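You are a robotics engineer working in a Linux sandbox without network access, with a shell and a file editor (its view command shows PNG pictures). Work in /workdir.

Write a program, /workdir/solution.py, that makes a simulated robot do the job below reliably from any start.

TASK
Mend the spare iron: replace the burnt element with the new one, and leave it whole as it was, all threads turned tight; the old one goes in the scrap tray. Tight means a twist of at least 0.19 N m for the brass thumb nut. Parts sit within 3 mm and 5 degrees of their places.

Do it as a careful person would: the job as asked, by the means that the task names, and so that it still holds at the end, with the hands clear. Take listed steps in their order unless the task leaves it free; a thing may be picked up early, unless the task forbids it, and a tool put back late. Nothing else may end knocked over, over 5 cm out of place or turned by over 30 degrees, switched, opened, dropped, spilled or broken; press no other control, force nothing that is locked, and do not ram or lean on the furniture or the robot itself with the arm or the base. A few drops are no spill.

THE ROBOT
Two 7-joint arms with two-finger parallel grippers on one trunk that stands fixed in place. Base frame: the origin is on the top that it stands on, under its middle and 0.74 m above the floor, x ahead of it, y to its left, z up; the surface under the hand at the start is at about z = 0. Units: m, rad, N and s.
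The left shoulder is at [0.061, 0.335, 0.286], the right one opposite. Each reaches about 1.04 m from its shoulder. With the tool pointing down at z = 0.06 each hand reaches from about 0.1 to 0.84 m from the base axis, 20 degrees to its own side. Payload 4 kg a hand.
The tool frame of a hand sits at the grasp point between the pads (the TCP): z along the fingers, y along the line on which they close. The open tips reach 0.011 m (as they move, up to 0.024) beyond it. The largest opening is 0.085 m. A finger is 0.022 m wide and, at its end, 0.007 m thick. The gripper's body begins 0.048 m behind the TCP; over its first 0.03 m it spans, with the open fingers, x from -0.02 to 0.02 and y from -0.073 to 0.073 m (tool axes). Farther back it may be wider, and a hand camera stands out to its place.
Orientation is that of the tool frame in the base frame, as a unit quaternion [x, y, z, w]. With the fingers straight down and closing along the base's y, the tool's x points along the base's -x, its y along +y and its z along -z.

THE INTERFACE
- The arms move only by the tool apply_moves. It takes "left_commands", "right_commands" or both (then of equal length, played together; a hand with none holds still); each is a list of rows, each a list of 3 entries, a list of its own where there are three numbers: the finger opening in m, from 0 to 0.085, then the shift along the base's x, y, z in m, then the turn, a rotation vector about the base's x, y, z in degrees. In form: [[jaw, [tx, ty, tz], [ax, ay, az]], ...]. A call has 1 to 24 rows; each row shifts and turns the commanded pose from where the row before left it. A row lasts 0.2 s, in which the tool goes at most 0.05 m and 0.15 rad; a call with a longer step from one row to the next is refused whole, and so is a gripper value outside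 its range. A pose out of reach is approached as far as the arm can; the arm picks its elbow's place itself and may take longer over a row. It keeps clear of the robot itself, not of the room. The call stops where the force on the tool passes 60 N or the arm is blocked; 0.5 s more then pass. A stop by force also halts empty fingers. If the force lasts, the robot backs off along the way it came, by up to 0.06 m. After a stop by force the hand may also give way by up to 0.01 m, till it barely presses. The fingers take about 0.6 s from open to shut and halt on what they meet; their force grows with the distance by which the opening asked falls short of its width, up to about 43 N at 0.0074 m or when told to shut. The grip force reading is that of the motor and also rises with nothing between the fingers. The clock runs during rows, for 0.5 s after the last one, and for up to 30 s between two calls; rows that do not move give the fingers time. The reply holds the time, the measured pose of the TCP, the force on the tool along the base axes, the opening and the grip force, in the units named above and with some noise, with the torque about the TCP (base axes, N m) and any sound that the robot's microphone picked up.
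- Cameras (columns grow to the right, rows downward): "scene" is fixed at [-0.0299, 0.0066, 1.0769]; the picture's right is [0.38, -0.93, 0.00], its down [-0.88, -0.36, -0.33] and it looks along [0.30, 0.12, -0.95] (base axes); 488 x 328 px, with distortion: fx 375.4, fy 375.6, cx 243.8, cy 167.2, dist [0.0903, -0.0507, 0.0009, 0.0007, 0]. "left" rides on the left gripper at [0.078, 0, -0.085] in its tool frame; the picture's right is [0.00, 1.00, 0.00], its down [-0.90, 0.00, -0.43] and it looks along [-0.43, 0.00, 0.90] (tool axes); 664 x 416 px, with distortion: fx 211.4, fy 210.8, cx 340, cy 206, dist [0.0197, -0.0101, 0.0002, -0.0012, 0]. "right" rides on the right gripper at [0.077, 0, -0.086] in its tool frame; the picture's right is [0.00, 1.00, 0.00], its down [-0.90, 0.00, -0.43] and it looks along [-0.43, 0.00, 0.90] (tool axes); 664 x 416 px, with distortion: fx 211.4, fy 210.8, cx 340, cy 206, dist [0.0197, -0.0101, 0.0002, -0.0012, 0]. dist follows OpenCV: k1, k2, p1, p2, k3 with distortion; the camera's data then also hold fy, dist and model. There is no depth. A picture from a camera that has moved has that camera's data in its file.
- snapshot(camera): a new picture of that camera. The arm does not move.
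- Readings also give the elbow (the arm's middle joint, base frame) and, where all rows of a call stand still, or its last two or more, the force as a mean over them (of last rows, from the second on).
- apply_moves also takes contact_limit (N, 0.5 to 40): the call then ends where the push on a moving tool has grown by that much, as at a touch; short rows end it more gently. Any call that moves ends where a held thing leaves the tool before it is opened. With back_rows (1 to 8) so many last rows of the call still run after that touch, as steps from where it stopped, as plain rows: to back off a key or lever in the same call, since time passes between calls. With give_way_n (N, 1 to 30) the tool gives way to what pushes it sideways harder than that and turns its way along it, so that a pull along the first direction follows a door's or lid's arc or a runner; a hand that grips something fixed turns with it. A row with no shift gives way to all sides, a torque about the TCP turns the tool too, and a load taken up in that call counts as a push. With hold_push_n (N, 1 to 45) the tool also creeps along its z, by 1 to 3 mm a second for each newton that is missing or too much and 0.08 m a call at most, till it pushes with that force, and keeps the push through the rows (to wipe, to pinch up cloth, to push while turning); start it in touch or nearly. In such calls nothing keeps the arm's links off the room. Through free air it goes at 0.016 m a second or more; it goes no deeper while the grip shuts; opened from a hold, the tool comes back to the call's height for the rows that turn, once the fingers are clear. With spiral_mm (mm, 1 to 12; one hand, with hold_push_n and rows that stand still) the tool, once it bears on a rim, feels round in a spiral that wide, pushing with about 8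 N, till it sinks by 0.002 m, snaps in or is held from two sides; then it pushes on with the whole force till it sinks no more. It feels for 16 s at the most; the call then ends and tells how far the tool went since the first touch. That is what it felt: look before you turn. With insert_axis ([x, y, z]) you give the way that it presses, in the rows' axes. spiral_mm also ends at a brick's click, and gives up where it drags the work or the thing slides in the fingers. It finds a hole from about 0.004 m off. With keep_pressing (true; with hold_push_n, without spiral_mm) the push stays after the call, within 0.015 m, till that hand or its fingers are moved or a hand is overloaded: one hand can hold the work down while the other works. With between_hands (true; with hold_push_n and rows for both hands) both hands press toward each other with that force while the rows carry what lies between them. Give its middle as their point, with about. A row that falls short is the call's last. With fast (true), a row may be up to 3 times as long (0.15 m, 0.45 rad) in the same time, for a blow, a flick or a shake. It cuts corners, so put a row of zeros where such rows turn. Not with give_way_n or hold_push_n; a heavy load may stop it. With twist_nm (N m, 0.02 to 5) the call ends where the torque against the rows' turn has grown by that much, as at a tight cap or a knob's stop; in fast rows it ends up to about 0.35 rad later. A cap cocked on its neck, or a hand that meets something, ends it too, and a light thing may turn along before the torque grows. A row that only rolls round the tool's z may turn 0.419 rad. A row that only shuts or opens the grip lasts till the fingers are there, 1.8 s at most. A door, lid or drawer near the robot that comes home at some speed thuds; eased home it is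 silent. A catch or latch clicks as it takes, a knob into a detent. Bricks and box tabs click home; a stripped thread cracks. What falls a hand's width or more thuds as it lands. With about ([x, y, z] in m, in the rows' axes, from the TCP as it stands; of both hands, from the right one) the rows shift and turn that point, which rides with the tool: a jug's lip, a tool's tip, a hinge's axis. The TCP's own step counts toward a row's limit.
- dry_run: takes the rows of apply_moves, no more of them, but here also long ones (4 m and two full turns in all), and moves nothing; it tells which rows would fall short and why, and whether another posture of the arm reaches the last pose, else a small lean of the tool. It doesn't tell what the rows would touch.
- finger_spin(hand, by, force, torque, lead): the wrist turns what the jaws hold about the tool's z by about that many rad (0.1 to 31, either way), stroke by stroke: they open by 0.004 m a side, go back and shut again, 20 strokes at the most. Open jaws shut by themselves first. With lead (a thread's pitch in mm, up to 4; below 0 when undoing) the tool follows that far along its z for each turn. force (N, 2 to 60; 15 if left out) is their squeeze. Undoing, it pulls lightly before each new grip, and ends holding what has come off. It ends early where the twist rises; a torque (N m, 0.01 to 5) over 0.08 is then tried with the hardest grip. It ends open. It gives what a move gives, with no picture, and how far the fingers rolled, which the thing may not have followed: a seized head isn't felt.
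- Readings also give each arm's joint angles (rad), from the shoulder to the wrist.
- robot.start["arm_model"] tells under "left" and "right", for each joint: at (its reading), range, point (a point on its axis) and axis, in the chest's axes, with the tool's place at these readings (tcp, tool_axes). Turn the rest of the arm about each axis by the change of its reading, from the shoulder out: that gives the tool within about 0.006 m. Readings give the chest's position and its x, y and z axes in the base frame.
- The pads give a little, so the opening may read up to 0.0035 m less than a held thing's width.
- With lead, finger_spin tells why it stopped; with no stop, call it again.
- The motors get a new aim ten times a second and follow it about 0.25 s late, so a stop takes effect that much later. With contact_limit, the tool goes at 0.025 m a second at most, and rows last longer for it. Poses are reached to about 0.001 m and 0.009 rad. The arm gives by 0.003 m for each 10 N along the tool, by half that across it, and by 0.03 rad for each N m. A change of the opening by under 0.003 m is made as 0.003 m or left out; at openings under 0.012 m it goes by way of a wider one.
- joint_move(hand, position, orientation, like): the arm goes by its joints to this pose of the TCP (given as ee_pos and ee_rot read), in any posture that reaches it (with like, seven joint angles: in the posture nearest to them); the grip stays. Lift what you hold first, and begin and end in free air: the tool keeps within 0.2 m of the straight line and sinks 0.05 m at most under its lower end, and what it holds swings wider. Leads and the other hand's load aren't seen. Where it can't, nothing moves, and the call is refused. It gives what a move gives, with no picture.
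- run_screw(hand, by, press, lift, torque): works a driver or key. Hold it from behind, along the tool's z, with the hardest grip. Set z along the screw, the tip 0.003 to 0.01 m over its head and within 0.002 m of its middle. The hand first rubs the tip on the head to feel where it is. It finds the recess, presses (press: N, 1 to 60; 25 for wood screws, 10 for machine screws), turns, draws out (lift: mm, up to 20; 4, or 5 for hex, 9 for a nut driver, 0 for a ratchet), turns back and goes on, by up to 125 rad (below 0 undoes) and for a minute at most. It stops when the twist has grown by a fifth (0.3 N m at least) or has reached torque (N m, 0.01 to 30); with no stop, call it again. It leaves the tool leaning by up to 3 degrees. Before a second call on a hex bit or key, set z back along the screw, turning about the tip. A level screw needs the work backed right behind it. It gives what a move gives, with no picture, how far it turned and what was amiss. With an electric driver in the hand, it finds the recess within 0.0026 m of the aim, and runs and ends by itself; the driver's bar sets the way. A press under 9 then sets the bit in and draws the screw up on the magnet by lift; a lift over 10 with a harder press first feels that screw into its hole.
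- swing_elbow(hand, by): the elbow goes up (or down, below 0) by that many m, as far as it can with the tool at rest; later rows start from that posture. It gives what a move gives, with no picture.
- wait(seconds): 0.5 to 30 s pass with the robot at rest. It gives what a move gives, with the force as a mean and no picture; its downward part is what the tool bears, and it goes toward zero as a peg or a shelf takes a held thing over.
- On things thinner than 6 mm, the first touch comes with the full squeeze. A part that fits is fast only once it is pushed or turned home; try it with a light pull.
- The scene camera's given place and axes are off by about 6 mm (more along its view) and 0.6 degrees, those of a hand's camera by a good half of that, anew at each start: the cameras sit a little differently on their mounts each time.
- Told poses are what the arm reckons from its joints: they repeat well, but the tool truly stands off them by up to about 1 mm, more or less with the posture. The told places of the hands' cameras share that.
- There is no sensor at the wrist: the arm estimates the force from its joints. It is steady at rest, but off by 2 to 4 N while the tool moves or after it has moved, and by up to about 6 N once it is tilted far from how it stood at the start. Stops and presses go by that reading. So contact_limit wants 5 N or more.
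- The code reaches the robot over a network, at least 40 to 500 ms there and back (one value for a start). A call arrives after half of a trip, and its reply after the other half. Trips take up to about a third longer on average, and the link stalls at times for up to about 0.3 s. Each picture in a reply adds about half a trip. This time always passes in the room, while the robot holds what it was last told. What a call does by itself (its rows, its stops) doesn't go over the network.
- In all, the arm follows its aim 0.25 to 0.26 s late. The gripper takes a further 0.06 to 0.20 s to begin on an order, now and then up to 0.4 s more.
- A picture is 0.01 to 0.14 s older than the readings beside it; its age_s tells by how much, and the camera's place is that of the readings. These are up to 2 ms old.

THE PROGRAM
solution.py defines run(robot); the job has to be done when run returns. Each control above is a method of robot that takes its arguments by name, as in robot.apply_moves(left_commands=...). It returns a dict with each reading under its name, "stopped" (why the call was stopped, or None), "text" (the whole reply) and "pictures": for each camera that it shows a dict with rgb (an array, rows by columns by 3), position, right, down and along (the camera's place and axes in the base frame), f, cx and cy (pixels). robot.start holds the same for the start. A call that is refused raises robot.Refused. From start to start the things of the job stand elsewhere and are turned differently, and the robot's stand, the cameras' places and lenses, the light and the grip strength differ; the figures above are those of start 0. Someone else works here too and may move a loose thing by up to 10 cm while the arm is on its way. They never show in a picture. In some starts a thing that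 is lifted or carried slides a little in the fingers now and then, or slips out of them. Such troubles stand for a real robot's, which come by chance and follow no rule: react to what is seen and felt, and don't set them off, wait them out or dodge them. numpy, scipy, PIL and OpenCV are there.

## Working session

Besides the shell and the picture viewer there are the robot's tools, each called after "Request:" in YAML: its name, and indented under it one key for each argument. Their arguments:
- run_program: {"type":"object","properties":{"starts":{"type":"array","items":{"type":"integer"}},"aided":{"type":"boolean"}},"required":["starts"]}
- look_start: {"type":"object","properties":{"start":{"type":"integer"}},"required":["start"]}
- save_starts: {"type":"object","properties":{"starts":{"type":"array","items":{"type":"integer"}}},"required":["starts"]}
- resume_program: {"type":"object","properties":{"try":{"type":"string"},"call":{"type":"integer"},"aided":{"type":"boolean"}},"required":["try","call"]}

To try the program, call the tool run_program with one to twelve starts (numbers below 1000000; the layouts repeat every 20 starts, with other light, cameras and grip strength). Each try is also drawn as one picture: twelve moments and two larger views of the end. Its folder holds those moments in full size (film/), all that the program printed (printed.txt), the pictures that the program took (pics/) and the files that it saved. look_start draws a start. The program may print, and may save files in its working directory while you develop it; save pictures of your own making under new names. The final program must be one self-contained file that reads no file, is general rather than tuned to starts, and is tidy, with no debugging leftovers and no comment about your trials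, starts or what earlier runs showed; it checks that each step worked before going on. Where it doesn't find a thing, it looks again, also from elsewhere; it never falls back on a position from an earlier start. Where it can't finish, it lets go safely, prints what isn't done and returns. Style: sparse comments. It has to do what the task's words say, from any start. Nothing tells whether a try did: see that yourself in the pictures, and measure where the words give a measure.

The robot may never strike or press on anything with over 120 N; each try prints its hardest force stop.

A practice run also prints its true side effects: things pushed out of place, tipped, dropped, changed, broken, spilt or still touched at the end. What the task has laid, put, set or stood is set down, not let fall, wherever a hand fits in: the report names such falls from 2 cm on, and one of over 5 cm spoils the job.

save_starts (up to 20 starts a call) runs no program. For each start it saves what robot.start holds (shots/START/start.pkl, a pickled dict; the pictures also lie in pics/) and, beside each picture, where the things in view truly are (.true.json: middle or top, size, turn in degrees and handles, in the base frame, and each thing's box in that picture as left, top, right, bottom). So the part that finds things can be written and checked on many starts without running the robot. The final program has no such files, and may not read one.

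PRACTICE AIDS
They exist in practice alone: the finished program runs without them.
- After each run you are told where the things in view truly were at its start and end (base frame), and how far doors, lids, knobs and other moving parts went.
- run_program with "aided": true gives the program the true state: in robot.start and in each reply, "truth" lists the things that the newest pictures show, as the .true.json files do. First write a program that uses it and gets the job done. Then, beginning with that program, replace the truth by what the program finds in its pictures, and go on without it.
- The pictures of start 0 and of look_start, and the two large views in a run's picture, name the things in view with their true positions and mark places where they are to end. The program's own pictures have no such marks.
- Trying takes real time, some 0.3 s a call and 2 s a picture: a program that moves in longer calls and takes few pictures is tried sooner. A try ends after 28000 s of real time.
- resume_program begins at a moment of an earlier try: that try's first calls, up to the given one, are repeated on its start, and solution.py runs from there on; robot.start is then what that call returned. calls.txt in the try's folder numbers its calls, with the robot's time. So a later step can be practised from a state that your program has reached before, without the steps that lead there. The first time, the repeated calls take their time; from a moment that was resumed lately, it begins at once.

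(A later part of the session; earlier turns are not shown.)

```bash
cd /workdir && cat src/e_arm.py src/f_bench.py
```

```text
# ---------------------------------------------------------------- the arms

DOWN = np.diag([-1.0, 1.0, -1.0])
UPPER_ARM, FOREARM, HAND, TIPS = 0.4208, 0.3143, 0.3095, 0.024
TRAVEL_HEIGHT, TRAVEL_RADIUS, WIDE_OPEN = 0.18, 0.33, 0.085
STILL = [0.0, 0.0, 0.0]


def hand_at(point, yaw, tilt=0):
    return Pose(point, rot_z(yaw) @ rot_y(tilt) @ DOWN)


def grip_on(part, turn=0, tilt=0):
    """The hand's pose in the part's frame. Unturned, the camera is on the heel's side; tilt leans away from it."""
    lean = np.radians(tilt)
    tips = part.grip + rot_z(turn) @ [-0.006 * np.tan(lean), 0, 0.011 * abs(np.sin(lean))]
    return hand_at(tips, turn, tilt) @ Pose([0, 0, -TIPS])


def azimuth(v):
    return np.degrees(np.arctan2(v[1], v[0]))


def gap(a, b):
    """The distance and the angle between two poses."""
    return np.linalg.norm(a.p - b.p), np.degrees(np.linalg.norm(rotvec(a.R @ b.R.T)))


def line(a, b, step=0.04):
    distance, angle = gap(a, b)
    count = int(max(distance / step, angle / 8)) + 1
    turn = rotvec(b.R @ a.R.T)
    return [Pose(a.p + (b.p - a.p) * s, rot(turn * s) @ a.R) for s in np.arange(1, count + 1) / count]


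class Arm:
    def __init__(self, robot, side):
        self.robot, self.side = robot, side
        self.sign = 1 if side == 'left' else -1
        points = np.array(robot.start['arm_model'][side]['point'])
        self.shoulder = robot.start['chest position'] + np.array([*points[0, :2], points[1, 2]])
        self.mount = np.zeros(6)
        self.load, self.hold = None, None
        self.note(robot.start)
        self.jaw = min(self.width, WIDE_OPEN)

    def note(self, reply):
        def reading(name):
            return np.array(reply[f'{self.side}_{name}'], float)

        self.pose = Pose(reading('ee_pos'), Rotation.from_quat(reading('ee_rot')).as_matrix())
        self.width, self.joints, self.elbow = float(reading('grip_width')), reading('joint angles'), reading('elbow')
        self.force = reading('mean force' if f'{self.side}_mean force' in reply else 'wrist_force')
        return reply['stopped']

    def wrist(self, pose):
        return pose.p - HAND * pose.R[:, 2] - self.shoulder

    def roll(self, pose):
        """How far the hand is rolled from the middle of its range."""
        return (pose.yaw - azimuth(self.wrist(pose))) % 360 - 180

    def rolled(self, point, roll):
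        return hand_at(point, azimuth(point - self.shoulder) + roll - 180)

    def comfort(self, *poses):
        """1 where all the poses are easy to reach, 0 at the arm's limits."""
        worst = 1.0
        for pose in poses:
            wrist = self.wrist(pose)
            stretch, fold = np.linalg.norm(wrist), np.linalg.norm(wrist - UPPER_ARM * UP)
            worst = min(worst, (stretch - 0.24) / 0.07, (0.72 - stretch) / 0.07, (fold - 0.32) / 0.06,
                        (172 - abs(self.roll(pose))) / 25)
        return worst

    def eased(self, pose):
        """A pose near this one that is easy to reach."""
        wrist = self.wrist(pose)
        radius = np.hypot(*wrist[:2])
        least = np.sqrt(max(0.27 ** 2, 0.37 ** 2 - (wrist[2] - UPPER_ARM) ** 2))
        most = np.sqrt(0.68 ** 2 - wrist[2] ** 2)
        pose = pose.moved(wrist * [1, 1, 0] * (np.clip(radius, least, most) / radius - 1))
        roll = self.roll(pose)
        return pose.turned(np.clip(roll, -160, 160) - roll)

    def posture(self, pose):
        """The joint angles for an upright hand with the elbow up."""
        wrist = self.wrist(pose)
        stretch = np.clip(np.linalg.norm(wrist), 0.2, 0.73)
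        a, b = UPPER_ARM, FOREARM
        lean = np.arccos(wrist[2] / stretch) - np.arccos((a * a + stretch ** 2 - b * b) / (2 * a * stretch))
        bend = np.pi - np.arccos((a * a + b * b - stretch ** 2) / (2 * a * b))
        turn, roll = -self.sign * np.radians([azimuth(wrist), self.roll(pose)])
        return [float(q) for q in (turn, lean, 0, bend, 0, np.pi - lean - bend, roll)]

    def play(self, rows, **options):
        for first in range(0, len(rows), 24):
            stopped = self.note(self.robot.apply_moves(**{f'{self.side}_commands': rows[first:first + 24]}, **options))
            if stopped:
                return stopped
        return None

    def follow(self, path, **options):
        path = [self.pose] + path
        shifts = np.diff(np.round([pose.p - self.pose.p for pose in path], 4), axis=0).round(4)
        turns = [np.degrees(rotvec(b.R @ a.R.T)) for a, b in zip(path, path[1:])]
        return self.play([[self.jaw, s.tolist(), t.tolist()] for s, t in zip(shifts, turns)], **options)

    def go(self, target, step=0.04):
        stopped = self.follow(line(self.pose, target, step))
        if stopped:
            raise Trouble(f'the {self.side} arm was stopped: {stopped}')

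    def reach(self, target, distance=0.0003, angle=0.3):
        for _ in range(4):
            if all(np.less(gap(self.pose, target), (distance, angle))):
                return
            self.go(target)
        if any(np.greater(gap(self.pose, target), (0.003, 1.5))):
            raise Trouble(f'the {self.side} arm falls short of {target.p.round(3)}')

    def feel(self, target, limit=8):
        """Goes to the target unless it touches something twice at the same place. Returns how far it fell short."""
        last = None
        for _ in range(5):
            way = target.p - self.pose.p
            if not self.follow(line(self.pose, target, 0.004), contact_limit=limit):
                return 0.0
            self.check_load()
            short = np.linalg.norm(target.p - self.pose.p)
            if short < 0.002 or last is not None and abs(short - last) < 0.0015:
                break
            last = short
            self.go(self.pose.moved(-0.004 * unit(way)))
        return short

    def rise(self, height, step=0.02):
        self.go(self.pose.moved(height * UP), step)

    def travel(self, target):
        """Goes round the shoulder at a safe height, rolling the hand the way that its joint allows."""
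        def waypoint(pose):
            out = (pose.p - self.shoulder) * [1, 1, 0]
            pose = pose.moved(unit(out) * max(0, TRAVEL_RADIUS - np.linalg.norm(out)))
            return pose.at_height(max(pose.p[2], TRAVEL_HEIGHT))

        roll = self.roll(self.pose)
        roll += 360 * round((-self.sign * np.degrees(self.joints[6]) - roll) / 360)
        turn = self.roll(target) - roll + azimuth(self.wrist(target)) - azimuth(self.wrist(self.pose))
        if np.linalg.norm((target.p - self.pose.p)[:2]) < 0.02 and abs(turn) < 20:
            return self.reach(target, 0.001, 0.6)
        a, b = waypoint(self.pose), waypoint(target)
        ends = np.array([(np.hypot(*out[:2]), np.radians(azimuth(out)), out[2])
                         for out in (a.p - self.shoulder, b.p - self.shoulder)])
        swing = rotvec(rot_z(-turn) @ b.R @ a.R.T)
        length = np.linalg.norm((ends[1] - ends[0]) * [1, ends[:, 0].max(), 1])
        count = int(max(length / 0.04, (abs(np.radians(turn)) + np.linalg.norm(swing)) / 0.14)) + 1
        path = line(self.pose, a)
        for s in np.arange(1, count + 1) / count:
            radius, angle, height = ends[0] + (ends[1] - ends[0]) * s
            point = self.shoulder + [radius * np.cos(angle), radius * np.sin(angle), height]
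            path.append(Pose(point, rot_z(turn * s) @ rot(swing * s) @ a.R))
        stopped = self.follow(path)
        if stopped:
            raise Trouble(f'the {self.side} arm was stopped: {stopped}')
        self.raise_elbow()
        self.reach(target, 0.001, 0.6)
        self.check_load()

    def raise_elbow(self):
        lean = self.posture(self.pose)[1]
        low = self.shoulder[2] + UPPER_ARM * np.cos(lean) - self.elbow[2]
        if self.joints[1] < 0 < lean and not self.load:
            self.unfold(self.pose)
        elif low > 0.015:
            self.note(self.robot.swing_elbow(hand=self.side, by=float(low)))

    def unfold(self, target):
        try:
            self.note(self.robot.joint_move(hand=self.side, position=target.p.tolist(), like=self.posture(target),
                                            orientation=Rotation.from_matrix(target.R).as_quat().tolist()))
        except self.robot.Refused:
            self.go(target.at_height(self.pose.p[2]))

    def park(self):
        self.travel(hand_at([0.26, self.sign * 0.66, 0.21], self.sign * 60 - 180))

    def spin(self, degrees):
        count = int(abs(degrees) / 23) + 1
        stopped = self.play([[self.jaw, STILL, [0, 0, degrees / count]]] * count)
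        if stopped:
            raise Trouble(f'the {self.side} hand was stopped while turning: {stopped}')

    def grip(self, jaw):
        self.jaw = float(jaw)
        self.play([[self.jaw, STILL, STILL]])

    def weigh(self):
        self.play([[self.jaw, STILL, STILL]] * 3)
        return self.force[2]

    def check_load(self):
        if self.load and self.width < self.load.width - 0.008:
            part, self.load = self.load, None
            raise Trouble(f'the {part.name} slipped out of the fingers')

    def look(self):
        picture = self.robot.snapshot(camera=self.side)['pictures'][self.side]
        return View(picture, self.pose, self.width, self.mount)


# ---------------------------------------------------------------- the bench

LOOKOUTS = [(0.35, 0.33), (0.35, -0.33), (0.33, 0.1), (0.33, -0.1), (0.26, -0.6), (0.26, 0.6)]
MAP_MIDDLE, MAP_REACH, MAP_STEP = np.array([0.3, 0.0, 0.0]), 0.7, 0.002


def cell(points):
    """The rows and columns of points in the table's map."""
    index = ((np.asarray(points)[..., :2] - MAP_MIDDLE[:2] + MAP_REACH) / MAP_STEP).round().astype(int)
    index = index.clip(0, round(2 * MAP_REACH / MAP_STEP))
    return index[..., 1], index[..., 0]


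def paint(image, points, value):
    cv2.fillConvexPoly(image, cv2.convexHull(np.stack(cell(points)[::-1], 1).astype(np.int32)), value)


def apart(part, a, b):
    """The farthest that a point of the part lies between two poses."""
    if part in NUTS:
        return np.linalg.norm(a.p - b.p)
    return np.linalg.norm(a.at(part.footprint) - b.at(part.footprint), axis=1).max()


class Bench:
    """Knows where things are, and moves them."""

    def __init__(self, robot):
        self.arms = [Arm(robot, 'left'), Arm(robot, 'right')]
        self.busy = None
        self.where = {}
        self.iron = None
        self.table = None

    def use(self, arm):
        if self.busy not in (None, arm):
            self.busy.park()
        self.busy = arm
        return arm

    def lookouts(self, near):
        """Views of the table from over a point, then from one place after another."""
        for x, y in [near[:2], *sorted(LOOKOUTS, key=lambda spot: np.hypot(*(near[:2] - spot)))]:
            hand = hand_at([min(x, 0.36), y, 0.2], 180)
            arm = self.use(min(self.arms, key=lambda arm: abs(y - arm.shoulder[1]) - 0.3 * (arm is self.busy)))
            arm.grip(WIDE_OPEN)
            arm.travel(arm.eased(hand))
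            yield arm.look()

    def survey(self):
        views = {}
        for arm in self.arms:
            arm.unfold(hand_at([0.38, arm.sign * 0.35, 0.25], 180))
            views[arm] = [arm.look()]
        self.busy = self.arms[0]
        seen = [view for own in views.values() for view in own]
        more = self.lookouts(MAP_MIDDLE)
        while not (found := candidates(seen, MAT, 0, MAP_MIDDLE, 0.35, range(0, 180, 4))):
            seen.append(next(more, None))
            if seen[-1] is None:
                raise Trouble('the mat is nowhere to be seen')
        mat = found[0][0]
        for arm in self.arms[::-1]:
            mat = self.calibrate(self.use(arm), views[arm], mat)
        self.where[MAT] = mat
        tries = [settle(views[self.busy][1:], COVER.shape, mat @ Pose([0, 0, 0], yaw=yaw) @ Pose([-0.103, 0, COVER.seat]),
                        FLAT) for yaw in (0, 180)]
        cover = max(tries, key=lambda result: result[1])
        if cover[1] < 0.4:
            raise Trouble('the iron is not on its mat')
        self.iron = cover[0].level(SOLE_TOP)
        for part in (BURNT, PLATE, COVER, *NUTS):
            self.where[part] = self.home(part)
        seen = [view for own in views.values() for view in own]
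        for part in (TRAY, NEW):
            if not self.pick_out(part, seen):
                self.search(part)
        self.map_table(seen)

    def calibrate(self, arm, views, mat):
        for _ in range(3):
            for shift, yaw, tilt in (((0, -0.02, 0.18), -90, 0), ((0.05, 0, 0.19), 180, 20), ((0, 0.03, 0.18), 95, 0)):
                arm.travel(arm.eased(hand_at(mat.p + shift, yaw, tilt)))
                views.append(arm.look())
            found = candidates(views[-3:], MAT, 0, mat.p, 0.15, range(0, 180, 2))
            if found:
                mount, mat, met = calibrate(views, found[0][0])
                if met > 120:
                    arm.mount = mount
                    return mat
            del views[1:]
        raise Trouble(f'the {arm.side} camera does not make out the mat')

    def home(self, part):
        """The part's place on the iron."""
        hole = HOLES[NUTS.index(part)] if part in NUTS else HOLES[0]
        return (self.iron @ Pose(hole)).at_height(part.seat)

    def hide(self, views, parts):
        bodies = [body for part in parts for body in part.at(self.where[part], 0.008)]
        return [view.without(bodies) for view in views]

    def map_table(self, views):
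        """Marks where the table is, bare or under the known things."""
        bare = colour_map(self.hide(views, self.where), 'bare', 0, MAP_MIDDLE, MAP_REACH, MAP_STEP)[0]
        table = (bare > 0.1).astype(np.uint8)
        for part, pose in self.where.items():
            paint(table, part.at(pose, 0.015)[0], 1)
        table = cv2.morphologyEx(cv2.medianBlur(table, 5), cv2.MORPH_OPEN, disc(0.015 / MAP_STEP))
        regions = cv2.connectedComponents(table)[1]
        self.table = (regions == regions[cell(self.where[MAT].p)]).astype(np.uint8)

    def pick_out(self, part, views):
        """Looks for the part all over these views."""
        def clarity(view):
            points = pose.at(part.shape.points)
            return view.shows(view.project(points)).mean() ** 2 / np.linalg.norm(points.mean(0) - view.camera.p)

        alike = [other for other in self.where if other is not part and (part not in NUTS or other in NUTS)]
        yaws = [0] if part in NUTS else range(0, 180 if part is TRAY else 360, 4)
        results = []
        for pose, score in candidates(self.hide(views, alike), part, 0, MAP_MIDDLE, 0.6, yaws):
            result = settle([max(views, key=clarity)], part.shape, pose, FLAT)
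            if score > 0.35 and sure(result) and result[2] > 0.35:
                results.append((score + result[1], result[0]))
                if score + result[1] > 1.4:
                    break
        if results:
            self.where[part] = max(results, key=lambda result: result[0])[1]
        return bool(results)

    def search(self, part):
        views = []
        for view in self.lookouts(self.where[part].at(part.middle) if part in self.where else MAP_MIDDLE):
            views.append(view)
            if self.pick_out(part, views):
                return
        raise Trouble(f'the {part.name} is nowhere to be seen')

    def free_spot(self, part, arm, grip, wish):
        """The place nearest to the wish where the part and the hand have room."""
        low, tall = self.table.copy(), self.table.copy()
        for base in [np.zeros(3)] + [each.shoulder for each in self.arms]:
            for image in (low, tall):
                cv2.circle(image, [int(c) for c in cell(base)[::-1]], round(0.06 / MAP_STEP), 0, -1)
        for other, pose in self.where.items():
            if other is not part:
                paint(low, other.at(pose)[0], 0)
                for body in other.at(pose):
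                    if body[:, 2].max() > 0.05:
                        paint(tall, body, 0)
        low, tall = (cv2.distanceTransform(image, cv2.DIST_L2, 5) * MAP_STEP for image in (low, tall))
        ticks = np.arange(-0.4, 0.4, 0.005)
        shifts = np.array([(x, y, 0) for x in ticks for y in ticks])
        shifts = shifts[np.argsort(np.linalg.norm(shifts, axis=1))]
        hand = wish @ grip
        room = low[cell(wish.at(np.vstack([part.footprint[::2], part.footprint[::2] / 2])) + shifts[:, None])].min(1)
        room = (room > 0.015) & (low[cell(hand.p + shifts)] > 0.04) & (tall[cell(hand.p + shifts)] > 0.06)
        room &= tall[cell(hand.at([0.085, 0, -0.085]) + shifts)] > 0.04
        for shift in shifts[room]:
            if arm.comfort(hand.moved(shift), hand.moved(shift + 0.06 * UP)) > 0.4:
                return wish.moved(shift)
        raise Trouble(f'there is no room for the {part.name}')

    def plan(self, part, targets, turns=(0,), tilts=(0,)):
        """The arm, grip and target that make the easiest way from where the part lies."""
        def merit(option):
            arm, turn, tilt, target = option
            ends = [pose @ grip_on(part, turn, tilt) for pose in (self.where[part], target)]
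            comfort = arm.comfort(*ends, *(end.moved(0.055 * UP) for end in ends))
            return (min(comfort, 0.5) + 0.1 * comfort - 0.012 * abs(tilt) - 0.02 * bool(turn) + 0.03 * (arm is self.busy)
                    - (comfort < 0.05))

        best = max(itertools.product(self.arms, turns, tilts, targets), key=merit)
        return (best[0], grip_on(part, *best[1:3]), best[3]) if merit(best) > -0.7 else None

    def refit(self, part, views):
        """Brings the part's pose up to date. Returns how far it has moved, or None if it is not there."""
        before = self.where[part]
        result = settle(views, part.shape, before, FLAT)
        if result[1] < 0.7:
            loose = settle(views, part.shape, before, (6, 6, 6, 0.01, 0.01, 0.01) if part in NUTS else (6,) * 6)
            result = loose if loose[1] > result[1] + 0.15 else result
        if not sure(result):
            return None
        self.where[part] = result[0]
        return apart(part, before, result[0])

    def take(self, arm, part, grip):
        """Grips the part. Returns False if it has turned up somewhere else instead."""
        self.use(arm).grip(part.width + 0.022)
        for height in (0.05, 0.0):
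            for _ in range(3):
                target = (self.where[part] @ grip).moved(height * UP)
                if height:
                    arm.travel(target)
                elif arm.feel(target) > 0.003:
                    arm.rise(0.05)
                    raise Trouble(f'something is in the way of the {part.name}')
                else:
                    arm.reach(target)
                view = arm.look()
                moved = self.refit(part, [view])
                if moved is None or moved > 0.008:
                    arm.go(arm.pose.at_height(TRAVEL_HEIGHT))
                    if moved is None:
                        self.search(part)
                    return False
                if moved < (0.004 if height else 0.0008):
                    break
        arm.grip(0)
        if abs(arm.width - part.width) > 0.004:
            self.release(arm, part)
            raise Trouble(f'the fingers missed the {part.name}')
        view = arm.look()
        arm.load, arm.hold = part, arm.pose.inv() @ fit([view], part.held, self.where[part], FLAT)[0]
        return True

    def check_hold(self, arm):
        """Measures how the part sits in the fingers. Returns its pose."""
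        arm.check_load()
        part = arm.load
        spread = (2, 2, 2, 0.5, 0.5, 0.01) if part in NUTS else FREE
        result = settle([arm.look()], part.held, arm.pose @ arm.hold, spread, 0.002)
        if not sure(result):
            raise Trouble(f'the {part.name} is not where the fingers should hold it')
        arm.hold = arm.pose.inv() @ result[0]
        self.where[part] = result[0]
        return result[0]

    def lift(self, arm):
        """Lifts the load straight up, clear of the studs."""
        part = arm.load
        low = self.where[part].p[2]
        height = STUD_TOP + 0.012 - low if low > 0.015 else 0.04
        if arm.feel(arm.pose.moved(min(height, 0.012) * UP), 20) > 0.003:
            raise Trouble(f'the {part.name} is stuck')
        arm.rise(max(height - 0.012, 0.01), 0.008)
        self.check_hold(arm)

    def release(self, arm, part):
        if arm.load:
            self.where[part], arm.load = arm.pose @ arm.hold, None
        arm.grip(part.width + 0.014)
        arm.rise(0.05)

    def carry(self, arm, target, height):
        """Brings the load to this height over the target pose and measures the hold there."""
        arm.travel(self.hand_for(arm, target).moved(height * UP))
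        self.check_hold(arm)

    @staticmethod
    def hand_for(arm, target):
        return target @ arm.hold.inv()

    def set_down(self, arm, target):
        part = arm.load
        self.carry(arm, target, 0.04)
        arm.reach(self.hand_for(arm, target).moved(0.012 * UP), 0.001)
        if arm.feel(self.hand_for(arm, target).moved(-0.0007 * UP)) > 0.004:
            arm.rise(0.04)
            paint(self.table, part.at(target)[0], 0)
            raise Trouble(f'something lies where the {part.name} was to go')
        self.release(arm, part)
        self.where[part] = target
        if self.refit(part, [arm.look()]) is None:
            self.search(part)
```

```bash
cd /workdir && cat src/g_job.py; cat dev/tail.py; cat build.py; cat dev/lib.py
```

```text
# ---------------------------------------------------------------- the job

STROKE = 270
TILTS = range(-20, 31, 5)
TRIAL_SHIFTS = [(0, 0), (0, 0), (0, 1), (0, -1), (1, 0), (-1, 0), (1, 1), (-1, -1), (1, -1), (-1, 1)]


class Job(Bench):
    def steps(self):
        return [('look over the bench', self.survey, ()),
                *((f'take the {nut.name} off', self.unscrew, (nut,)) for nut in NUTS),
                *((f'take the {part.name} off', self.take_off, (part,)) for part in (COVER, PLATE)),
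                ('put the burnt element in the scrap tray', self.scrap, ()),
                *((f'fit the {part.name}', self.put_on, (part,)) for part in (NEW, PLATE, COVER)),
                *((f'screw the {nut.name} on tight', self.screw_on, (nut,)) for nut in NUTS)]

    def aside(self, part):
        """Where the part had best wait: the nuts on the mat beside the nose, the large parts behind the iron."""
        spot = {NUTS[0]: (0.228, 0.05), NUTS[1]: (0.228, -0.05), COVER: (-0.125, 0.15), PLATE: (0.135, 0.145)}
        return (self.iron @ Pose([*spot.get(part, (0.3, 0.0)), 0])).level(MAT_TOP if part in NUTS else 0)

    def fetch(self, part, targets):
        """Picks the part up in a way that suits one of the targets. Returns the arm and that target."""
        ways = ((0, 180), TILTS) if part in (BURNT, NEW) else ()
        for _ in range(6):
            choice = self.plan(part, targets, *ways)
            direct = choice is not None
            if not direct:
                turns = (0, 90, 180, 270) if part in (BURNT, NEW) else (0, 180)
                choice = self.plan(part, [self.where[part]], turns, TILTS)
            if choice is None:
                raise Trouble(f'the {part.name} is out of reach')
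            arm, grip, target = choice
            if self.take(arm, part, grip):
                self.lift(arm)
                if direct:
                    return arm, target
                self.put_aside(arm)
        raise Trouble(f'the {part.name} could not be picked up')

    def put_aside(self, arm):
        part = arm.load
        wish = self.aside(part)
        if part in NUTS:
            return self.set_down(arm, Pose(wish.p, yaw=(hand_at(wish.p, 180) @ arm.hold).yaw))
        if arm.comfort(arm.eased(self.hand_for(arm, wish))) < 0.4:
            wish = wish.turned(90)
        self.set_down(arm, self.free_spot(part, arm, arm.hold.inv(), wish.level(0)))

    def take_off(self, part):
        arm, _ = self.fetch(part, [self.aside(part)])
        self.put_aside(arm)

    def glance(self, arm, hand):
        """A view past the load of what lies under this pose of the hand."""
        arm.travel(arm.eased(hand.at_height(TRAVEL_HEIGHT).moved([0.13, 0, 0])))
        return arm.look().without(arm.load.at(arm.pose @ arm.hold, 0.004))

    def scrap(self):
        def places():
            return [self.where[TRAY].at_height(TRAY_FLOOR) @ Pose([0, 0, 0], yaw=yaw) @ Pose(-BURNT.middle)
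                    for yaw in (0, 180)]

        if self.refit(TRAY, [next(self.lookouts(self.where[TRAY].p))]) is None:
            self.search(TRAY)
        arm, target = self.fetch(BURNT, places())
        view = self.glance(arm, self.hand_for(arm, target))
        if self.refit(TRAY, [view]) is None and not self.pick_out(TRAY, [view]):
            raise Trouble('the scrap tray has gone')
        self.set_down(arm, min(places(), key=lambda place: gap(place, target)[1]))
        inside = self.where[TRAY].inv().at(self.where[BURNT].at(BURNT.footprint))
        if np.any(abs(inside).max(0) > (0.132, 0.0695, 0.01)):
            raise Trouble('the burnt element does not lie flat in the tray')

    def measure_iron(self, arm, grip, part):
        """Finds the soleplate with the camera that will guide the part onto it."""
        self.use(arm).grip(WIDE_OPEN)
        hand = hand_at(self.iron.at([0.09, 0, 0]), (self.iron @ grip).yaw)
        views = []
        for height in (0.17, 0.11):
            arm.travel(arm.eased(hand.at_height(height)))
            views.append(arm.look())
        self.fit_iron(views)

    def fit_iron(self, views):
        result = settle(views, SOLE, self.iron, FLAT)
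        if not sure(result):
            mats = candidates(views, MAT, 0, self.where[MAT].p, 0.15, self.where[MAT].yaw + np.arange(-40, 41, 2))
            if mats:
                moved = mats[0][0] @ self.where[MAT].inv()
                result = settle(views, SOLE, moved @ self.iron, FLAT)
        if not sure(result):
            raise Trouble('the soleplate cannot be made out')
        moved = result[0] @ self.iron.inv()
        for part, pose in self.where.items():
            if part is MAT or part is not TRAY and apart(part, pose, self.home(part)) < 0.005:
                self.where[part] = moved @ pose
        self.iron = result[0]

    def put_on(self, part):
        ways = ((0, 180), TILTS) if part is NEW else ()
        choice = self.plan(part, [self.home(part)], *ways)
        if choice:
            self.measure_iron(*choice[:2], part)
        arm, _ = self.fetch(part, [self.home(part)])
        known = self.iron
        self.fit_iron([self.glance(arm, self.hand_for(arm, self.home(part)))])
        if choice and arm is choice[0] and apart(PLATE, known, self.iron) < 0.002:
            self.iron = known
        self.thread_on(arm, part)
        if arm.feel(self.hand_for(arm, self.home(part)).moved(-0.001 * UP), 12) > 0.004:
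            raise Trouble(f'the {part.name} does not go down')
        self.release(arm, part)
        self.where[part] = self.home(part)
        pose, met, _ = settle([arm.look()], part.shape, self.home(part), FREE, 0.002)
        if met < 0.5 or apart(part, pose, self.home(part)) > 0.003:
            raise Trouble(f'the {part.name} does not sit in its place')

    def thread_on(self, arm, part):
        """Lowers the part until both studs are in its holes."""
        tips = self.iron.at_height(STUD_TOP - part.entry)
        self.carry(arm, tips, 0.012 + part.entry)
        missed = np.array([True, True])
        for along, across in TRIAL_SHIFTS:
            heel, nose = 0.0012 * across * missed
            target = tips @ Pose([0.0012 * along, heel, 0], yaw=np.degrees((nose - heel) / HOLES[1, 0]))
            arm.reach(self.hand_for(arm, target).moved(0.005 * UP), 0.0005)
            self.check_hold(arm)
            for height in (0.003, 0.0015, 0.0005, -0.0007):
                arm.reach(self.hand_for(arm, target).moved(height * UP), 0.0004, 0.15)
            arm.feel(self.hand_for(arm, target).moved(-0.008 * UP), 6)
            missed = self.check_hold(arm).at(HOLES)[:, 2] > tips.p[2] - 0.004
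            if not missed.any():
                return
            arm.rise(0.014, 0.005)
            self.check_hold(arm)
        raise Trouble(f'the {part.name} does not go onto the studs')

    def nut_arm(self, *points):
        return max(self.arms, key=lambda arm: arm.comfort(
            *(arm.rolled(point + height * UP, 0) for point in points for height in (TIPS, 0.08))) + 0.05 * (arm is self.busy))

    def over_nut(self, arm, nut, roll, height=0.0):
        return arm.rolled(self.where[nut].p + (nut.grip[2] + TIPS + height) * UP, roll)

    def fit_nut(self, nut, views):
        result = settle(views, nut.shape, self.where[nut], (3, 3, 2, 0.01, 0.01, 0.01), 0.002)
        if not sure(result):
            raise Trouble(f'the {nut.name} is not on its stud')
        self.where[nut] = result[0]
        return result[0].p[2]

    def close_in(self, arm, nut, way):
        """Brings the open fingers round a nut on its stud. Returns a view of it."""
        self.use(arm).grip(nut.width + 0.012)
        views = []
        for roll in (-way * 40, -way * STROKE / 2):
            arm.travel(self.over_nut(arm, nut, roll, 0.06))
            views.append(arm.look())
        self.fit_nut(nut, views)
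        if arm.feel(self.over_nut(arm, nut, -way * STROKE / 2)) > 0.003:
            arm.rise(0.05)
            raise Trouble(f'something is in the way of the {nut.name}')
        return views[0]

    def regrip(self, arm, nut, way, view):
        """Rolls the open hand back for a stroke and centres it on the nut. Returns the nut's height."""
        back = -way * STROKE / 2 - arm.roll(arm.pose)
        if abs(back) > 15:
            arm.spin(back)
        height = self.fit_nut(nut, [view, arm.look()])
        arm.reach(self.over_nut(arm, nut, -way * STROKE / 2))
        return height

    def let_nut_go(self, arm, nut):
        arm.grip(nut.width + 0.01)
        return arm.look()

    def unscrew(self, nut):
        if np.hypot(*(self.where[nut].p - self.home(nut).p)[:2]) > 0.03:
            return
        arm = self.nut_arm(self.home(nut).p, self.aside(nut).p)
        view = self.close_in(arm, nut, 1)
        for stroke_count in range(20):
            height = self.regrip(arm, nut, 1, view)
            tight = height < nut.seat + 0.0015
            arm.grip(0 if tight else nut.width - 0.003)
            arm.spin(STROKE)
            if height > THREAD_TOP - 0.0002 or stroke_count >= 8:
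                arm.grip(0)
                before, weight = arm.pose, arm.weigh()
                arm.rise(0.003)
                if weight - arm.weigh() < 4 and arm.pose.p[2] - before.p[2] > 0.002:
                    break
                arm.rise(-0.003)
            view = self.let_nut_go(arm, nut)
        else:
            raise Trouble(f'the {nut.name} does not come off')
        arm.load, arm.hold = nut, grip_on(nut).inv()
        self.lift(arm)
        self.put_aside(arm)

    def start_nut(self, arm, nut):
        """Sets the held nut on its stud."""
        stud = self.home(nut).p
        for _ in range(4):
            target = (arm.rolled(stud, STROKE / 2) @ arm.hold).level(0)
            target.p = np.array([*stud[:2], STUD_TOP])
            self.carry(arm, target, 0.03)
            for height in (0.004, 0.001):
                arm.reach(self.hand_for(arm, target).moved(height * UP), 0.0004)
            arm.feel(self.hand_for(arm, target.at_height(THREAD_TOP - 0.0005)), 6)
            if self.check_hold(arm).p[2] > THREAD_TOP + 0.002:
                arm.play([[arm.jaw, STILL, STILL]] * 2, hold_push_n=6, spiral_mm=3)
            if self.check_hold(arm).p[2] < THREAD_TOP + 0.002:
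                return
            arm.rise(0.02)
        raise Trouble(f'the {nut.name} does not go onto its stud')

    def screw_on(self, nut):
        if np.hypot(*(self.where[nut].p - self.home(nut).p)[:2]) < 0.005:
            arm = self.nut_arm(self.home(nut).p)
            view = self.close_in(arm, nut, -1)
        else:
            arm = self.fetch_nut(nut)
            self.start_nut(arm, nut)
            arm.spin(-STROKE)
            self.where[nut], arm.load = self.check_hold(arm).level(self.where[nut].p[2]), None
            view = self.let_nut_go(arm, nut)
        last = np.inf
        for _ in range(20):
            height = self.regrip(arm, nut, -1, view)
            low = height < nut.seat + 0.0015
            if low and last - height < 0.0004 and self.tighten(arm, nut):
                return self.release(arm, nut)
            if arm.roll(arm.pose) > STROKE / 2 - 10:
                arm.grip(0 if low else nut.width - 0.003)
                if height > THREAD_TOP - 0.001:
                    arm.rise(-0.001)
                arm.spin(-STROKE)
            view, last = self.let_nut_go(arm, nut), height
        raise Trouble(f'the {nut.name} does not get tight')

    def tighten(self, arm, nut):
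        """Turns the nut with the hardest grip. Returns whether it then resists the twist asked for."""
        arm.grip(0)
        arm.spin(-90)
        arm.grip(nut.width + 0.01)
        arm.reach(self.over_nut(arm, nut, 45))
        stopped = arm.note(arm.robot.finger_spin(hand=arm.side, by=1.0, torque=0.22, lead=1))
        return 'rose' in (stopped or '')

    def fetch_nut(self, nut):
        """Finds the stud, then picks up the nut with the same arm."""
        for _ in range(5):
            arm = self.use(self.nut_arm(self.home(nut).p, self.where[nut].p))
            arm.grip(WIDE_OPEN)
            arm.travel(arm.eased(self.home(COVER) @ grip_on(COVER)).at_height(0.17))
            if self.refit(COVER, [arm.look()]) is None:
                raise Trouble('the cover cannot be made out')
            self.iron = self.where[COVER].level(SOLE_TOP)
            self.where[nut] = Pose(self.where[nut].p, yaw=180)
            if self.take(arm, nut, grip_on(nut)):
                self.lift(arm)
                return arm
        raise Trouble(f'the {nut.name} could not be picked up')

    def free_hands(self):
        """Sets down whatever is held and takes the hand up."""
        arm = self.busy
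        if arm is None:
            return
        if arm.load and arm.width > arm.load.width - 0.008:
            arm.go(arm.pose.at_height(max(arm.pose.p[2], TRAVEL_HEIGHT)), 0.01)
            self.put_aside(arm)
        arm.load = None
        arm.grip(max(arm.jaw, min(arm.width + 0.012, WIDE_OPEN)))
        arm.go(arm.pose.at_height(max(arm.pose.p[2], TRAVEL_HEIGHT)))


def run(robot):
    job = Job(robot)
    steps = job.steps()
    for index, (name, step, arguments) in enumerate(steps):
        if not attempt(job, name, step, arguments):
            print('Not done:', '; '.join(name for name, _, _ in steps[index:]))
            break
    else:
        print('The iron is mended.')
    attempt(job, 'take the hands away', job.free_hands, ())


def attempt(job, name, step, arguments, tries=4):
    for count in range(tries):
        try:
            if count:
                job.free_hands()
            step(*arguments)
            return True
        except Trouble as trouble:
            print(f'Trying to {name}: {trouble}.')
    return False


# ======== development only
import pickle, sys, time, traceback, os
np.set_printoptions(suppress=True, linewidth=220, precision=4)
LOG = open('log.txt', 'w', buffering=1)
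DEV = dict(calls=0, t=0.0, n=0, truth=None, depth=0, reply=None)
def log(*a): print('%4d %6.1f ' % (DEV['calls'], DEV['t']) + '  ' * DEV['depth'], *a, file=LOG)
def ps(p):
    if isinstance(p, Pose): return '(%.1f %.1f %.1f y%.2f t%.2f)' % (*p.p * 1000, p.yaw, p.tilt)
    if isinstance(p, Part): return p.name
    if isinstance(p, Arm): return p.side
    if isinstance(p, View): return 'v%s' % p.n
    if isinstance(p, (list, tuple)): return '[' + ' '.join(ps(x) for x in p[:6]) + ']'
    if isinstance(p, (float, np.floating)): return '%.4f' % p
    if isinstance(p, Shape): return SHAPES.get(id(p), 'shape')
    return str(p)
PARTS = [MAT, TRAY, BURNT, NEW, PLATE, COVER, *NUTS]
SHAPES = {id(p.shape): p.name for p in PARTS}; SHAPES[id(COVER.held)] = 'cover held'; SHAPES[id(SOLE)] = 'sole'
class Proxy:
    def __init__(self, robot): self._r = robot; self.start = robot.start; self.Refused = robot.Refused
    def __getattr__(self, name):
        def call(**kw):
            DEV['calls'] += 1
            try: r = getattr(self._r, name)(**kw)
            except self.Refused as e: log('REFUSED', name, e); raise
            DEV['t'] = r.get('time', DEV['t']); DEV['truth'] = r.get('truth') or DEV['truth']; DEV['reply'] = r
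            extra = [l for l in r.get('text', '').split('\n') if l and not l.startswith(('left_', 'right_', 'chest', 'time', 'pictures', 'truth')) and 'joints allow' not in l]
            if name != 'snapshot' and (extra or name != 'apply_moves'): log('!!', name, {k: v for k, v in kw.items() if 'comm' not in k and k not in ('position', 'like', 'orientation')}, ' | '.join(extra)[:330])
            return r
        return call
_look = Arm.look
def look(self):
    picture = self.robot.snapshot(camera=self.side)['pictures'][self.side]
    v = View(picture, self.pose, self.width, self.mount); DEV['n'] += 1; v.n = DEV['n']
    pic = dict(picture); pic['rgb'] = cv2.imencode('.png', picture['rgb'])[1]
    pickle.dump(dict(pic=pic, p=self.pose.p, R=self.pose.R, w=self.width, q=self.joints, side=self.side, mount=self.mount, truth=DEV['truth']), open('v%03d.pkl' % v.n, 'wb'))
    log('look', v.n, self.side, ps(self.pose), 'w %.4f' % self.width, 'F', self.force.round(1))
    return v
Arm.look = look
def traced(owner, name, enter=True):
    f = getattr(owner, name) if owner else globals()[name]
    def g(*a, **k):
        args = ' '.join(ps(x) for x in (a[1:] if owner in (Bench, Job) else a))
        if enter: log(name, args)
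        DEV['depth'] += 1
        try: r = f(*a, **k)
        finally: DEV['depth'] -= 1
        if not enter: log(name, args, '->', ps(r))
        return r
    if owner: setattr(owner, name, g)
    else: globals()[name] = g
for n in 'calibrate search take lift release set_down'.split(): traced(Bench, n)
for n in 'pick_out free_spot plan'.split(): traced(Bench, n, False)
for n in 'measure_iron thread_on start_nut put_aside free_hands tighten'.split(): traced(Job, n)
traced(Arm, 'feel', False); traced(Arm, 'weigh', False); traced(None, 'calibrate', False)
_reach, _go, _spin = Arm.reach, Arm.go, Arm.spin
def go(self, target, step=0.04):
    _go(self, target, step); RES.append('(%.1f %.1f %.1f a%.1f)' % (*(self.pose.p - target.p) * 1e3, gap(self.pose, target)[1]))
def reach(self, target, *a):
    del RES[:]; RES.append('(%.1f %.1f %.1f a%.1f)' % (*(self.pose.p - target.p) * 1e3, gap(self.pose, target)[1]))
    try: _reach(self, target, *a)
    finally:
        if len(RES) > 1: log('reach', *a, *RES, 'F', self.force.round(0))
def spin(self, d):
    b = self.pose; _spin(self, d); log('spin %.0f' % d, 'got %.1f' % wrap(self.pose.yaw - b.yaw - d), 'drift', ((self.pose.p - b.p) * 1e3).round(1), 'F', self.force.round(0), 'T', DEV['reply'][self.side + '_ft_torque'], 'w', self.width)
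Arm.reach, Arm.go, Arm.spin, RES = reach, go, spin, []
_settle = settle
def settle(views, shape, pose, spread, nudge=0.004):
    r = _settle(views, shape, pose, spread, nudge); d = pose.inv() @ r[0]
    log('settle', ps(views), ps(shape), ps(r[0]), 'd', (d.p * 1e3).round(1), np.degrees(rotvec(d.R)).round(2), 'met %.2f vis %.2f' % r[1:])
    FITS.append(([v.n for v in views], ps(shape), r[0].p, r[0].R, r[1], r[2])); pickle.dump(FITS, open('fits.pkl', 'wb'))
    return r
FITS = []
def state(job):
    P = lambda p: (p.p.tolist(), p.R.tolist())
    return dict(where={p.name: P(v) for p, v in job.where.items()}, iron=P(job.iron), table=cv2.imencode('.png', job.table)[1].tobytes(), busy=job.arms.index(job.busy), mounts=[a.mount.tolist() for a in job.arms], jaws=[a.jaw for a in job.arms], calls=DEV['calls'])
_attempt = attempt
def attempt(job, name, step, arguments, tries=4):
    names = [s[0] for s in job.steps()]; k = names.index(name) if name in names else 99
    if k < FIRST or LAST < k < 99: return True
    if STATE and k == FIRST:
        P = lambda p: Pose(p[0], np.array(p[1]))
        job.where = {p: P(STATE['where'][p.name]) for p in PARTS if p.name in STATE['where']}; job.iron = P(STATE['iron'])
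        job.table = cv2.imdecode(np.frombuffer(STATE['table'], np.uint8), 0); job.busy = job.arms[STATE['busy']]; DEV['calls'] = STATE['calls']
        for a, m, j in zip(job.arms, STATE['mounts'], STATE['jaws']): a.mount, a.jaw = np.array(m), j
    if job.table is not None: pickle.dump(state(job), open('state%d.pkl' % k, 'wb'))
    log('=====', k, name)
    def logged(*a):
        try: step(*a)
        except Trouble as t: log('TROUBLE', t); raise
    ok = _attempt(job, name, logged, arguments, min(tries, TRIES))
    for t in DEV['truth'] or []:
        if 'foot_top_z' in t and 'leaflet' not in t['name']: log('   T', t['name'], t['centre'], t['yaw'], t['tilt'])
    if k == LAST or not ok: print('step', k, 'ok' if ok else 'FAILED', 't', DEV['t'], 'calls', DEV['calls'])
    return ok
_run = run
def run(robot):
    p = Proxy(robot)
    if STATE:
        p.start = dict(robot.start); p.start.update(robot.wait(seconds=0.5)); STATE['calls'] += 1
        p.start.setdefault('arm_model', ARM_MODEL)
    try: _run(p)
    except Exception: log(traceback.format_exc()); print(traceback.format_exc()[-900:])
"""python build.py final | dev [last=N] [tries=N] [resume=RUN:STEP]"""
import sys, glob, pickle
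src = ''.join(open(f).read() for f in sorted(glob.glob('/workdir/src/*.py')))
if sys.argv[1] == 'dev':
    o = dict(a.split('=') for a in sys.argv[2:]); state, first = None, 0
    if 'resume' in o:
        run, first = o['resume'].split(':'); d = glob.glob(f'/workdir/runs/{run}*')[0]
        state = pickle.load(open(f'{d}/state{first}.pkl', 'rb')); print(d, 'call', state['calls'])
    model = {k: {'point': v['point']} for k, v in pickle.load(open('/workdir/shots/0/start.pkl', 'rb'))['arm_model'].items()}
    src += open('/workdir/dev/tail.py').read() + f"FIRST, LAST, TRIES = {first}, {o.get('last', 10)}, {o.get('tries', 4)}\nSTATE = {state!r}\nARM_MODEL = {model!r}\n"
    if 'extra' in o: src += open(o['extra']).read()
compile(src, 'solution.py', 'exec'); open('/workdir/solution.py', 'w').write(src); print(src.count('\n'), 'lines')
import sys, glob, pickle, os
sys.path.insert(0, '/workdir/dev')
from tools import save, up, grid, load
for _f in sorted(glob.glob('/workdir/src/[a-g]_*.py')): exec(compile(open(_f).read(), _f, 'exec'))
np.set_printoptions(suppress=True, linewidth=200, precision=3)
def view(f, mount=None):
    d = load(f); pic = dict(d['pic'])
    if pic['rgb'].ndim < 3: pic['rgb'] = cv2.imdecode(pic['rgb'], 1)
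    if mount is None: mount = d.get('mount', np.zeros(6))
    v = View(pic, Pose(d['p'], d['R']), d['w'], mount); v.truth = d.get('truth'); v.name = f; v.side = d.get('side'); v.mount = mount; return v
def rundir(run): return glob.glob(f'/workdir/runs/{run}*')[0]
def mounts_of(run):
    fs = sorted(glob.glob(rundir(run) + '/state*.pkl'))
    return dict(zip(('left', 'right'), np.array(load(fs[-1])['mounts']))) if fs else {}
def W(run, n):
    f = f'{rundir(run)}/v{n:03d}.pkl'; return view(f, mounts_of(run).get(load(f)['side']))
def fits_of(run): return [(ns, name, Pose(p, R), met, vis) for ns, name, p, R, met, vis in load(rundir(run) + '/fits.pkl')]
def ps(p): return '(%.1f %.1f %.1f y%.2f t%.2f)' % (*p.p * 1000, p.yaw, p.tilt)
def draw(v, items=(), k=2, crop=None, mask=True, gam=1):
    im = up(v.rgb, k)
    if gam != 1: im = (255 * (im / 255.) ** gam).astype(np.uint8)
    if mask:
        cs, _ = cv2.findContours(up(v.mask, k), cv2.RETR_LIST, cv2.CHAIN_APPROX_SIMPLE); cv2.drawContours(im, cs, -1, (0, 255, 255), 1)
    for shape, pose in items:
        t = trace(v, shape, pose, 2); m = misses(v, shape, pose, t)
        for p, mm, w in zip(v.project(shape.seen_from(v, pose, t[0])[0]), m, t[3]):
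            cv2.circle(im, tuple(int(round(c * 16)) for c in (p + .5) * k - .5), 14, (0, 255, 0) if abs(mm) < .7 and w > .3 else (255, 0, 0), -1, cv2.LINE_AA, 4)
    if crop: im = im[crop[1] * k:crop[3] * k, crop[0] * k:crop[2] * k]
    im = np.ascontiguousarray(im); cv2.putText(im, v.name[-28:], (4, 14), 0, 0.5, (255, 255, 0), 1)
    return im
def tile(ims, cols, out='/workdir/v/a.png'):
    ims = list(ims)
    while len(ims) % cols: ims.append(ims[0] * 0)
    save(out, np.vstack([np.hstack(ims[i:i + cols]) for i in range(0, len(ims), cols)]))
def rect(v, pose, x0, x1, y0, y1, z, res=0.2, ticks=True, gam=0.8, side=False):
    a = np.arange(x0, x1, res) + res / 2; b = np.arange(y1, y0, -res) - res / 2
    X, Y = np.meshgrid(a, b)
    P = np.stack([X, np.full_like(X, z), Y] if side else [X, Y, np.full_like(X, z)], -1) * MM
    im = v.sample(v.rgb, v.project(pose.at(P)), cv2.INTER_CUBIC); im = (255 * (im / 255.) ** gam).astype(np.uint8)
    return grid(im, (x1 - x0) * MM, (y1 - y0) * MM, res * MM, (x0 + x1) / 2 * MM, (y0 + y1) / 2 * MM, 1, -1) if ticks else im
MOUNTS = pickle.load(open('/workdir/dev/mounts.pkl', 'rb'))
def V(run, name, key=None):
    f = glob.glob(f'/workdir/runs/{run}*/{name}.pkl')[0]
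    return view(f, MOUNTS[key][0])
def tpose(v, name, back, z):
    t = [t for t in v.truth if name in t['name'] and 'foot_top_z' in t][0]
    return Pose([*t['centre'][:2], z], yaw=t['yaw']) @ Pose([-back * MM, 0, 0])
SH={p.name:p.shape for p in (MAT,TRAY,BURNT,NEW,PLATE,COVER,*NUTS)}; SH['cover held']=COVER.held; SH['sole']=SOLE
def show(run,n,k=2,crop=None,**kw):
    f=[x for x in fits_of(run) if n in x[0]]
    return draw(W(run,n),[(SH[f[-1][1]],f[-1][2])] if f else [],k=k,crop=crop,**kw)
PARTS={p.name:p for p in (MAT,TRAY,BURNT,NEW,PLATE,COVER,*NUTS)}
def table_of(run,k=99):
    S=load(f'{rundir(run)}/state{k}.pkl'); t=cv2.imdecode(np.frombuffer(S['table'],np.uint8),0); im=np.dstack([t*200]*3).astype(np.uint8)
    for n,(p,R) in S['where'].items():
        cv2.polylines(im,[np.stack(cell(PARTS[n].at(Pose(p,np.array(R)))[0][:len(PARTS[n].footprint)])[::-1],1).astype(np.int32)],True,(255,0,0))
    for b in ([0,0],[.061,.335],[.061,-.335]): cv2.circle(im,[int(c) for c in cell(b)[::-1]],30,(0,128,255))
    return np.ascontiguousarray(im[:,150:520][::-1])
```

```bash
cd /workdir && ls runs | tail -12 && ls runs/020_start7* | head -30 && cat dev/m2.py && cat dev/t6.py && cat dev/tools.py | head -40
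```

```text
016_start0
017_start0
018_start0
018_start2
018_start7
018_start8
019_start0
019_start2
019_start7
020_start0
020_start2
020_start7
calls.txt
film
film.png
fits.pkl
log.txt
pics
printed.txt
solution.py
state1.pkl
state2.pkl
state3.pkl
state4.pkl
state5.pkl
state6.pkl
state99.pkl
v001.pkl
v002.pkl
v003.pkl
v004.pkl
v005.pkl
v006.pkl
v007.pkl
v008.pkl
v009.pkl
v010.pkl
v011.pkl
v012.pkl
v013.pkl
v014.pkl
v015.pkl
exec(open('/workdir/dev/bundle.py').read())
def build(q):
    s=Shape(stroke(outline(q['heel'],q['tip'],q['half'],6)[1:-1],q['z'],step=4,side=1,closed=False), stroke([(q['heel'],45),(q['heel'],-45)],q['z'],step=4,closed=False,side=1),
       *rod((SPAN,0,14),(SPAN,0,44),q['r']), *rod((0,0,14),(0,0,44),q['r']))
    return s
G=[]
p=[f for f in fits_of('020_start0') if f[1]=='sole'][0][2]
for ns in ((71,),(72,),(73,),(86,),(87,),(81,82)):
    G.append(([W('020_start0',n) for n in ns],p,(3,3,1,.2,.2,2)))
G.append(([W('020_start7',n) for n in (73,74)],[f for f in fits_of('020_start7') if f[1]=='sole'][0][2],(3,3,1,.2,.2,2)))
q,sh,poses=bundle(build,dict(heel=-21,tip=226,half=56.6,z=0,r=2.8),['heel','tip','half','r'],G,reaches=(3,2,2,2))
ims=[]
for (vs,_,_),p in list(zip(G,poses))[:4]:
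    c=vs[0].project(p.at([[.1,0,0]]))[0].astype(int)
    ims+= [draw(vs[0],[(sh,p)],k=3,crop=(c[0]-125,c[1]-55,c[0]+125,c[1]+55),mask=False,gam=.7)]
tile(ims,2)
exec(open('dev/lib.py').read())
import time, json
def things(st): return json.load(open(glob.glob(f'shots/{st}/pics/*scene.true.json')[0]))['things']
ims=[]
for st in (0,2,7,8):
    run=f'018_start{st}'; vs=[W(run,n) for n in range(1,9)]; T=things(st)
    S=load(rundir(run)+'/state99.pkl'); where={p:Pose(S['where'][p.name][0],np.array(S['where'][p.name][1])) for p in (MAT,COVER)}
    vs=[v.without(b for p,q in where.items() for b in p.at(q,0.008)) for v in vs]
    for test,z in (('bare',0.003),('red',0.024)):
        e,P=colour_map(vs,test,z,MAP_MIDDLE,0.7,0.003); ims.append(np.dstack([(e*127+128).astype(np.uint8)]*3)[:,100:400])
    for part,name,back,yaws in ((NEW,'new el',99,range(0,360,4)),(TRAY,'tray',0,range(0,180,4))):
        t=[t for t in T if name in t['name']][0]; tp=Pose([*(t.get('centre') or t['top'])[:2],0],yaw=t['yaw'])@Pose([-back*MM,0,0])
        t0=time.process_time(); s=''
        for p,sc in candidates(vs,part,0,MAP_MIDDLE,.6,yaws):
            d0=tp.inv()@p
            s+=' | sc %.2f (%.0f %.0f %.0f)'%(sc,*d0.at(part.middle)[:2]*1e3-part.middle[:2]*1e3,d0.yaw)
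        print(st,name,'%.1fs'%(time.process_time()-t0),s[:170])
tile(ims,4)
import numpy as np, cv2, pickle
def project(pic, P):
    P = np.asarray(P, float)
    d = P - pic['position']
    z = d @ pic['along']
    x, y = d @ pic['right'] / z, d @ pic['down'] / z
    k1, k2, p1, p2, k3 = pic['dist']
    r2 = x * x + y * y
    k = 1 + r2 * (k1 + r2 * (k2 + r2 * k3))
    u = pic['f'] * (x * k + 2 * p1 * x * y + p2 * (r2 + 2 * x * x)) + pic['cx']
    v = pic['fy'] * (y * k + p1 * (r2 + 2 * y * y) + 2 * p2 * x * y) + pic['cy']
    bad = (z < 1e-3) | (r2 > 4.5)
    return np.stack([np.where(bad, -1e4, u), np.where(bad, -1e4, v)], -1)
def rect(pic, o, ex, ey, w, h, res):
    a = (np.arange(int(w / res)) + .5) * res - w / 2
    b = (np.arange(int(h / res)) + .5) * res - h / 2
    P = np.array(o) + a[None, :, None] * np.array(ex) + b[:, None, None] * np.array(ey)
    uv = project(pic, P).astype(np.float32)
    return cv2.remap(pic['rgb'], uv[..., 0], uv[..., 1], cv2.INTER_CUBIC)
def load(f): return pickle.load(open(f, 'rb'))
def save(f, im): cv2.imwrite(f, np.ascontiguousarray(im[:, :, ::-1]) if im.ndim == 3 else im)
def up(im, k): return cv2.resize(im, None, fx=k, fy=k, interpolation=cv2.INTER_CUBIC)
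def grid(im, w, h, res, oa=0, ob=0, sa=1, sb=1, step=0.01, col=(0,255,255)):
    """ticks; the picture's columns run along sa*a, rows along sb*b, centre (oa, ob)"""
    im = im.copy(); ov = im.copy()
    H, W = im.shape[:2]
    for k in range(int(np.ceil((oa - w / 2) / step)), int((oa + w / 2) / step) + 1):
        u = int(round((sa * (k * step - oa) + w / 2) / res - .5))
        cv2.line(ov, (u, 0), (u, H), col, 1); cv2.putText(im, '%d' % round(k * step * 1000), (u + 1, 12), 0, 0.38, (255, 255, 0), 1); cv2.putText(ov, '%d' % round(k * step * 1000), (u + 1, 12), 0, 0.38, (255, 255, 0), 1)
    for k in range(int(np.ceil((ob - h / 2) / step)), int((ob + h / 2) / step) + 1):
        v = int(round((sb * (k * step - ob) + h / 2) / res - .5))
        cv2.line(ov, (0, v), (W, v), col, 1); cv2.putText(im, '%d' % round(k * step * 1000), (1, v - 1), 0, 0.38, (255, 255, 0), 1); cv2.putText(ov, '%d' % round(k * step * 1000), (1, v - 1), 0, 0.38, (255, 255, 0), 1)
    return cv2.addWeighted(im, 0.75, ov, 0.25, 0)
```

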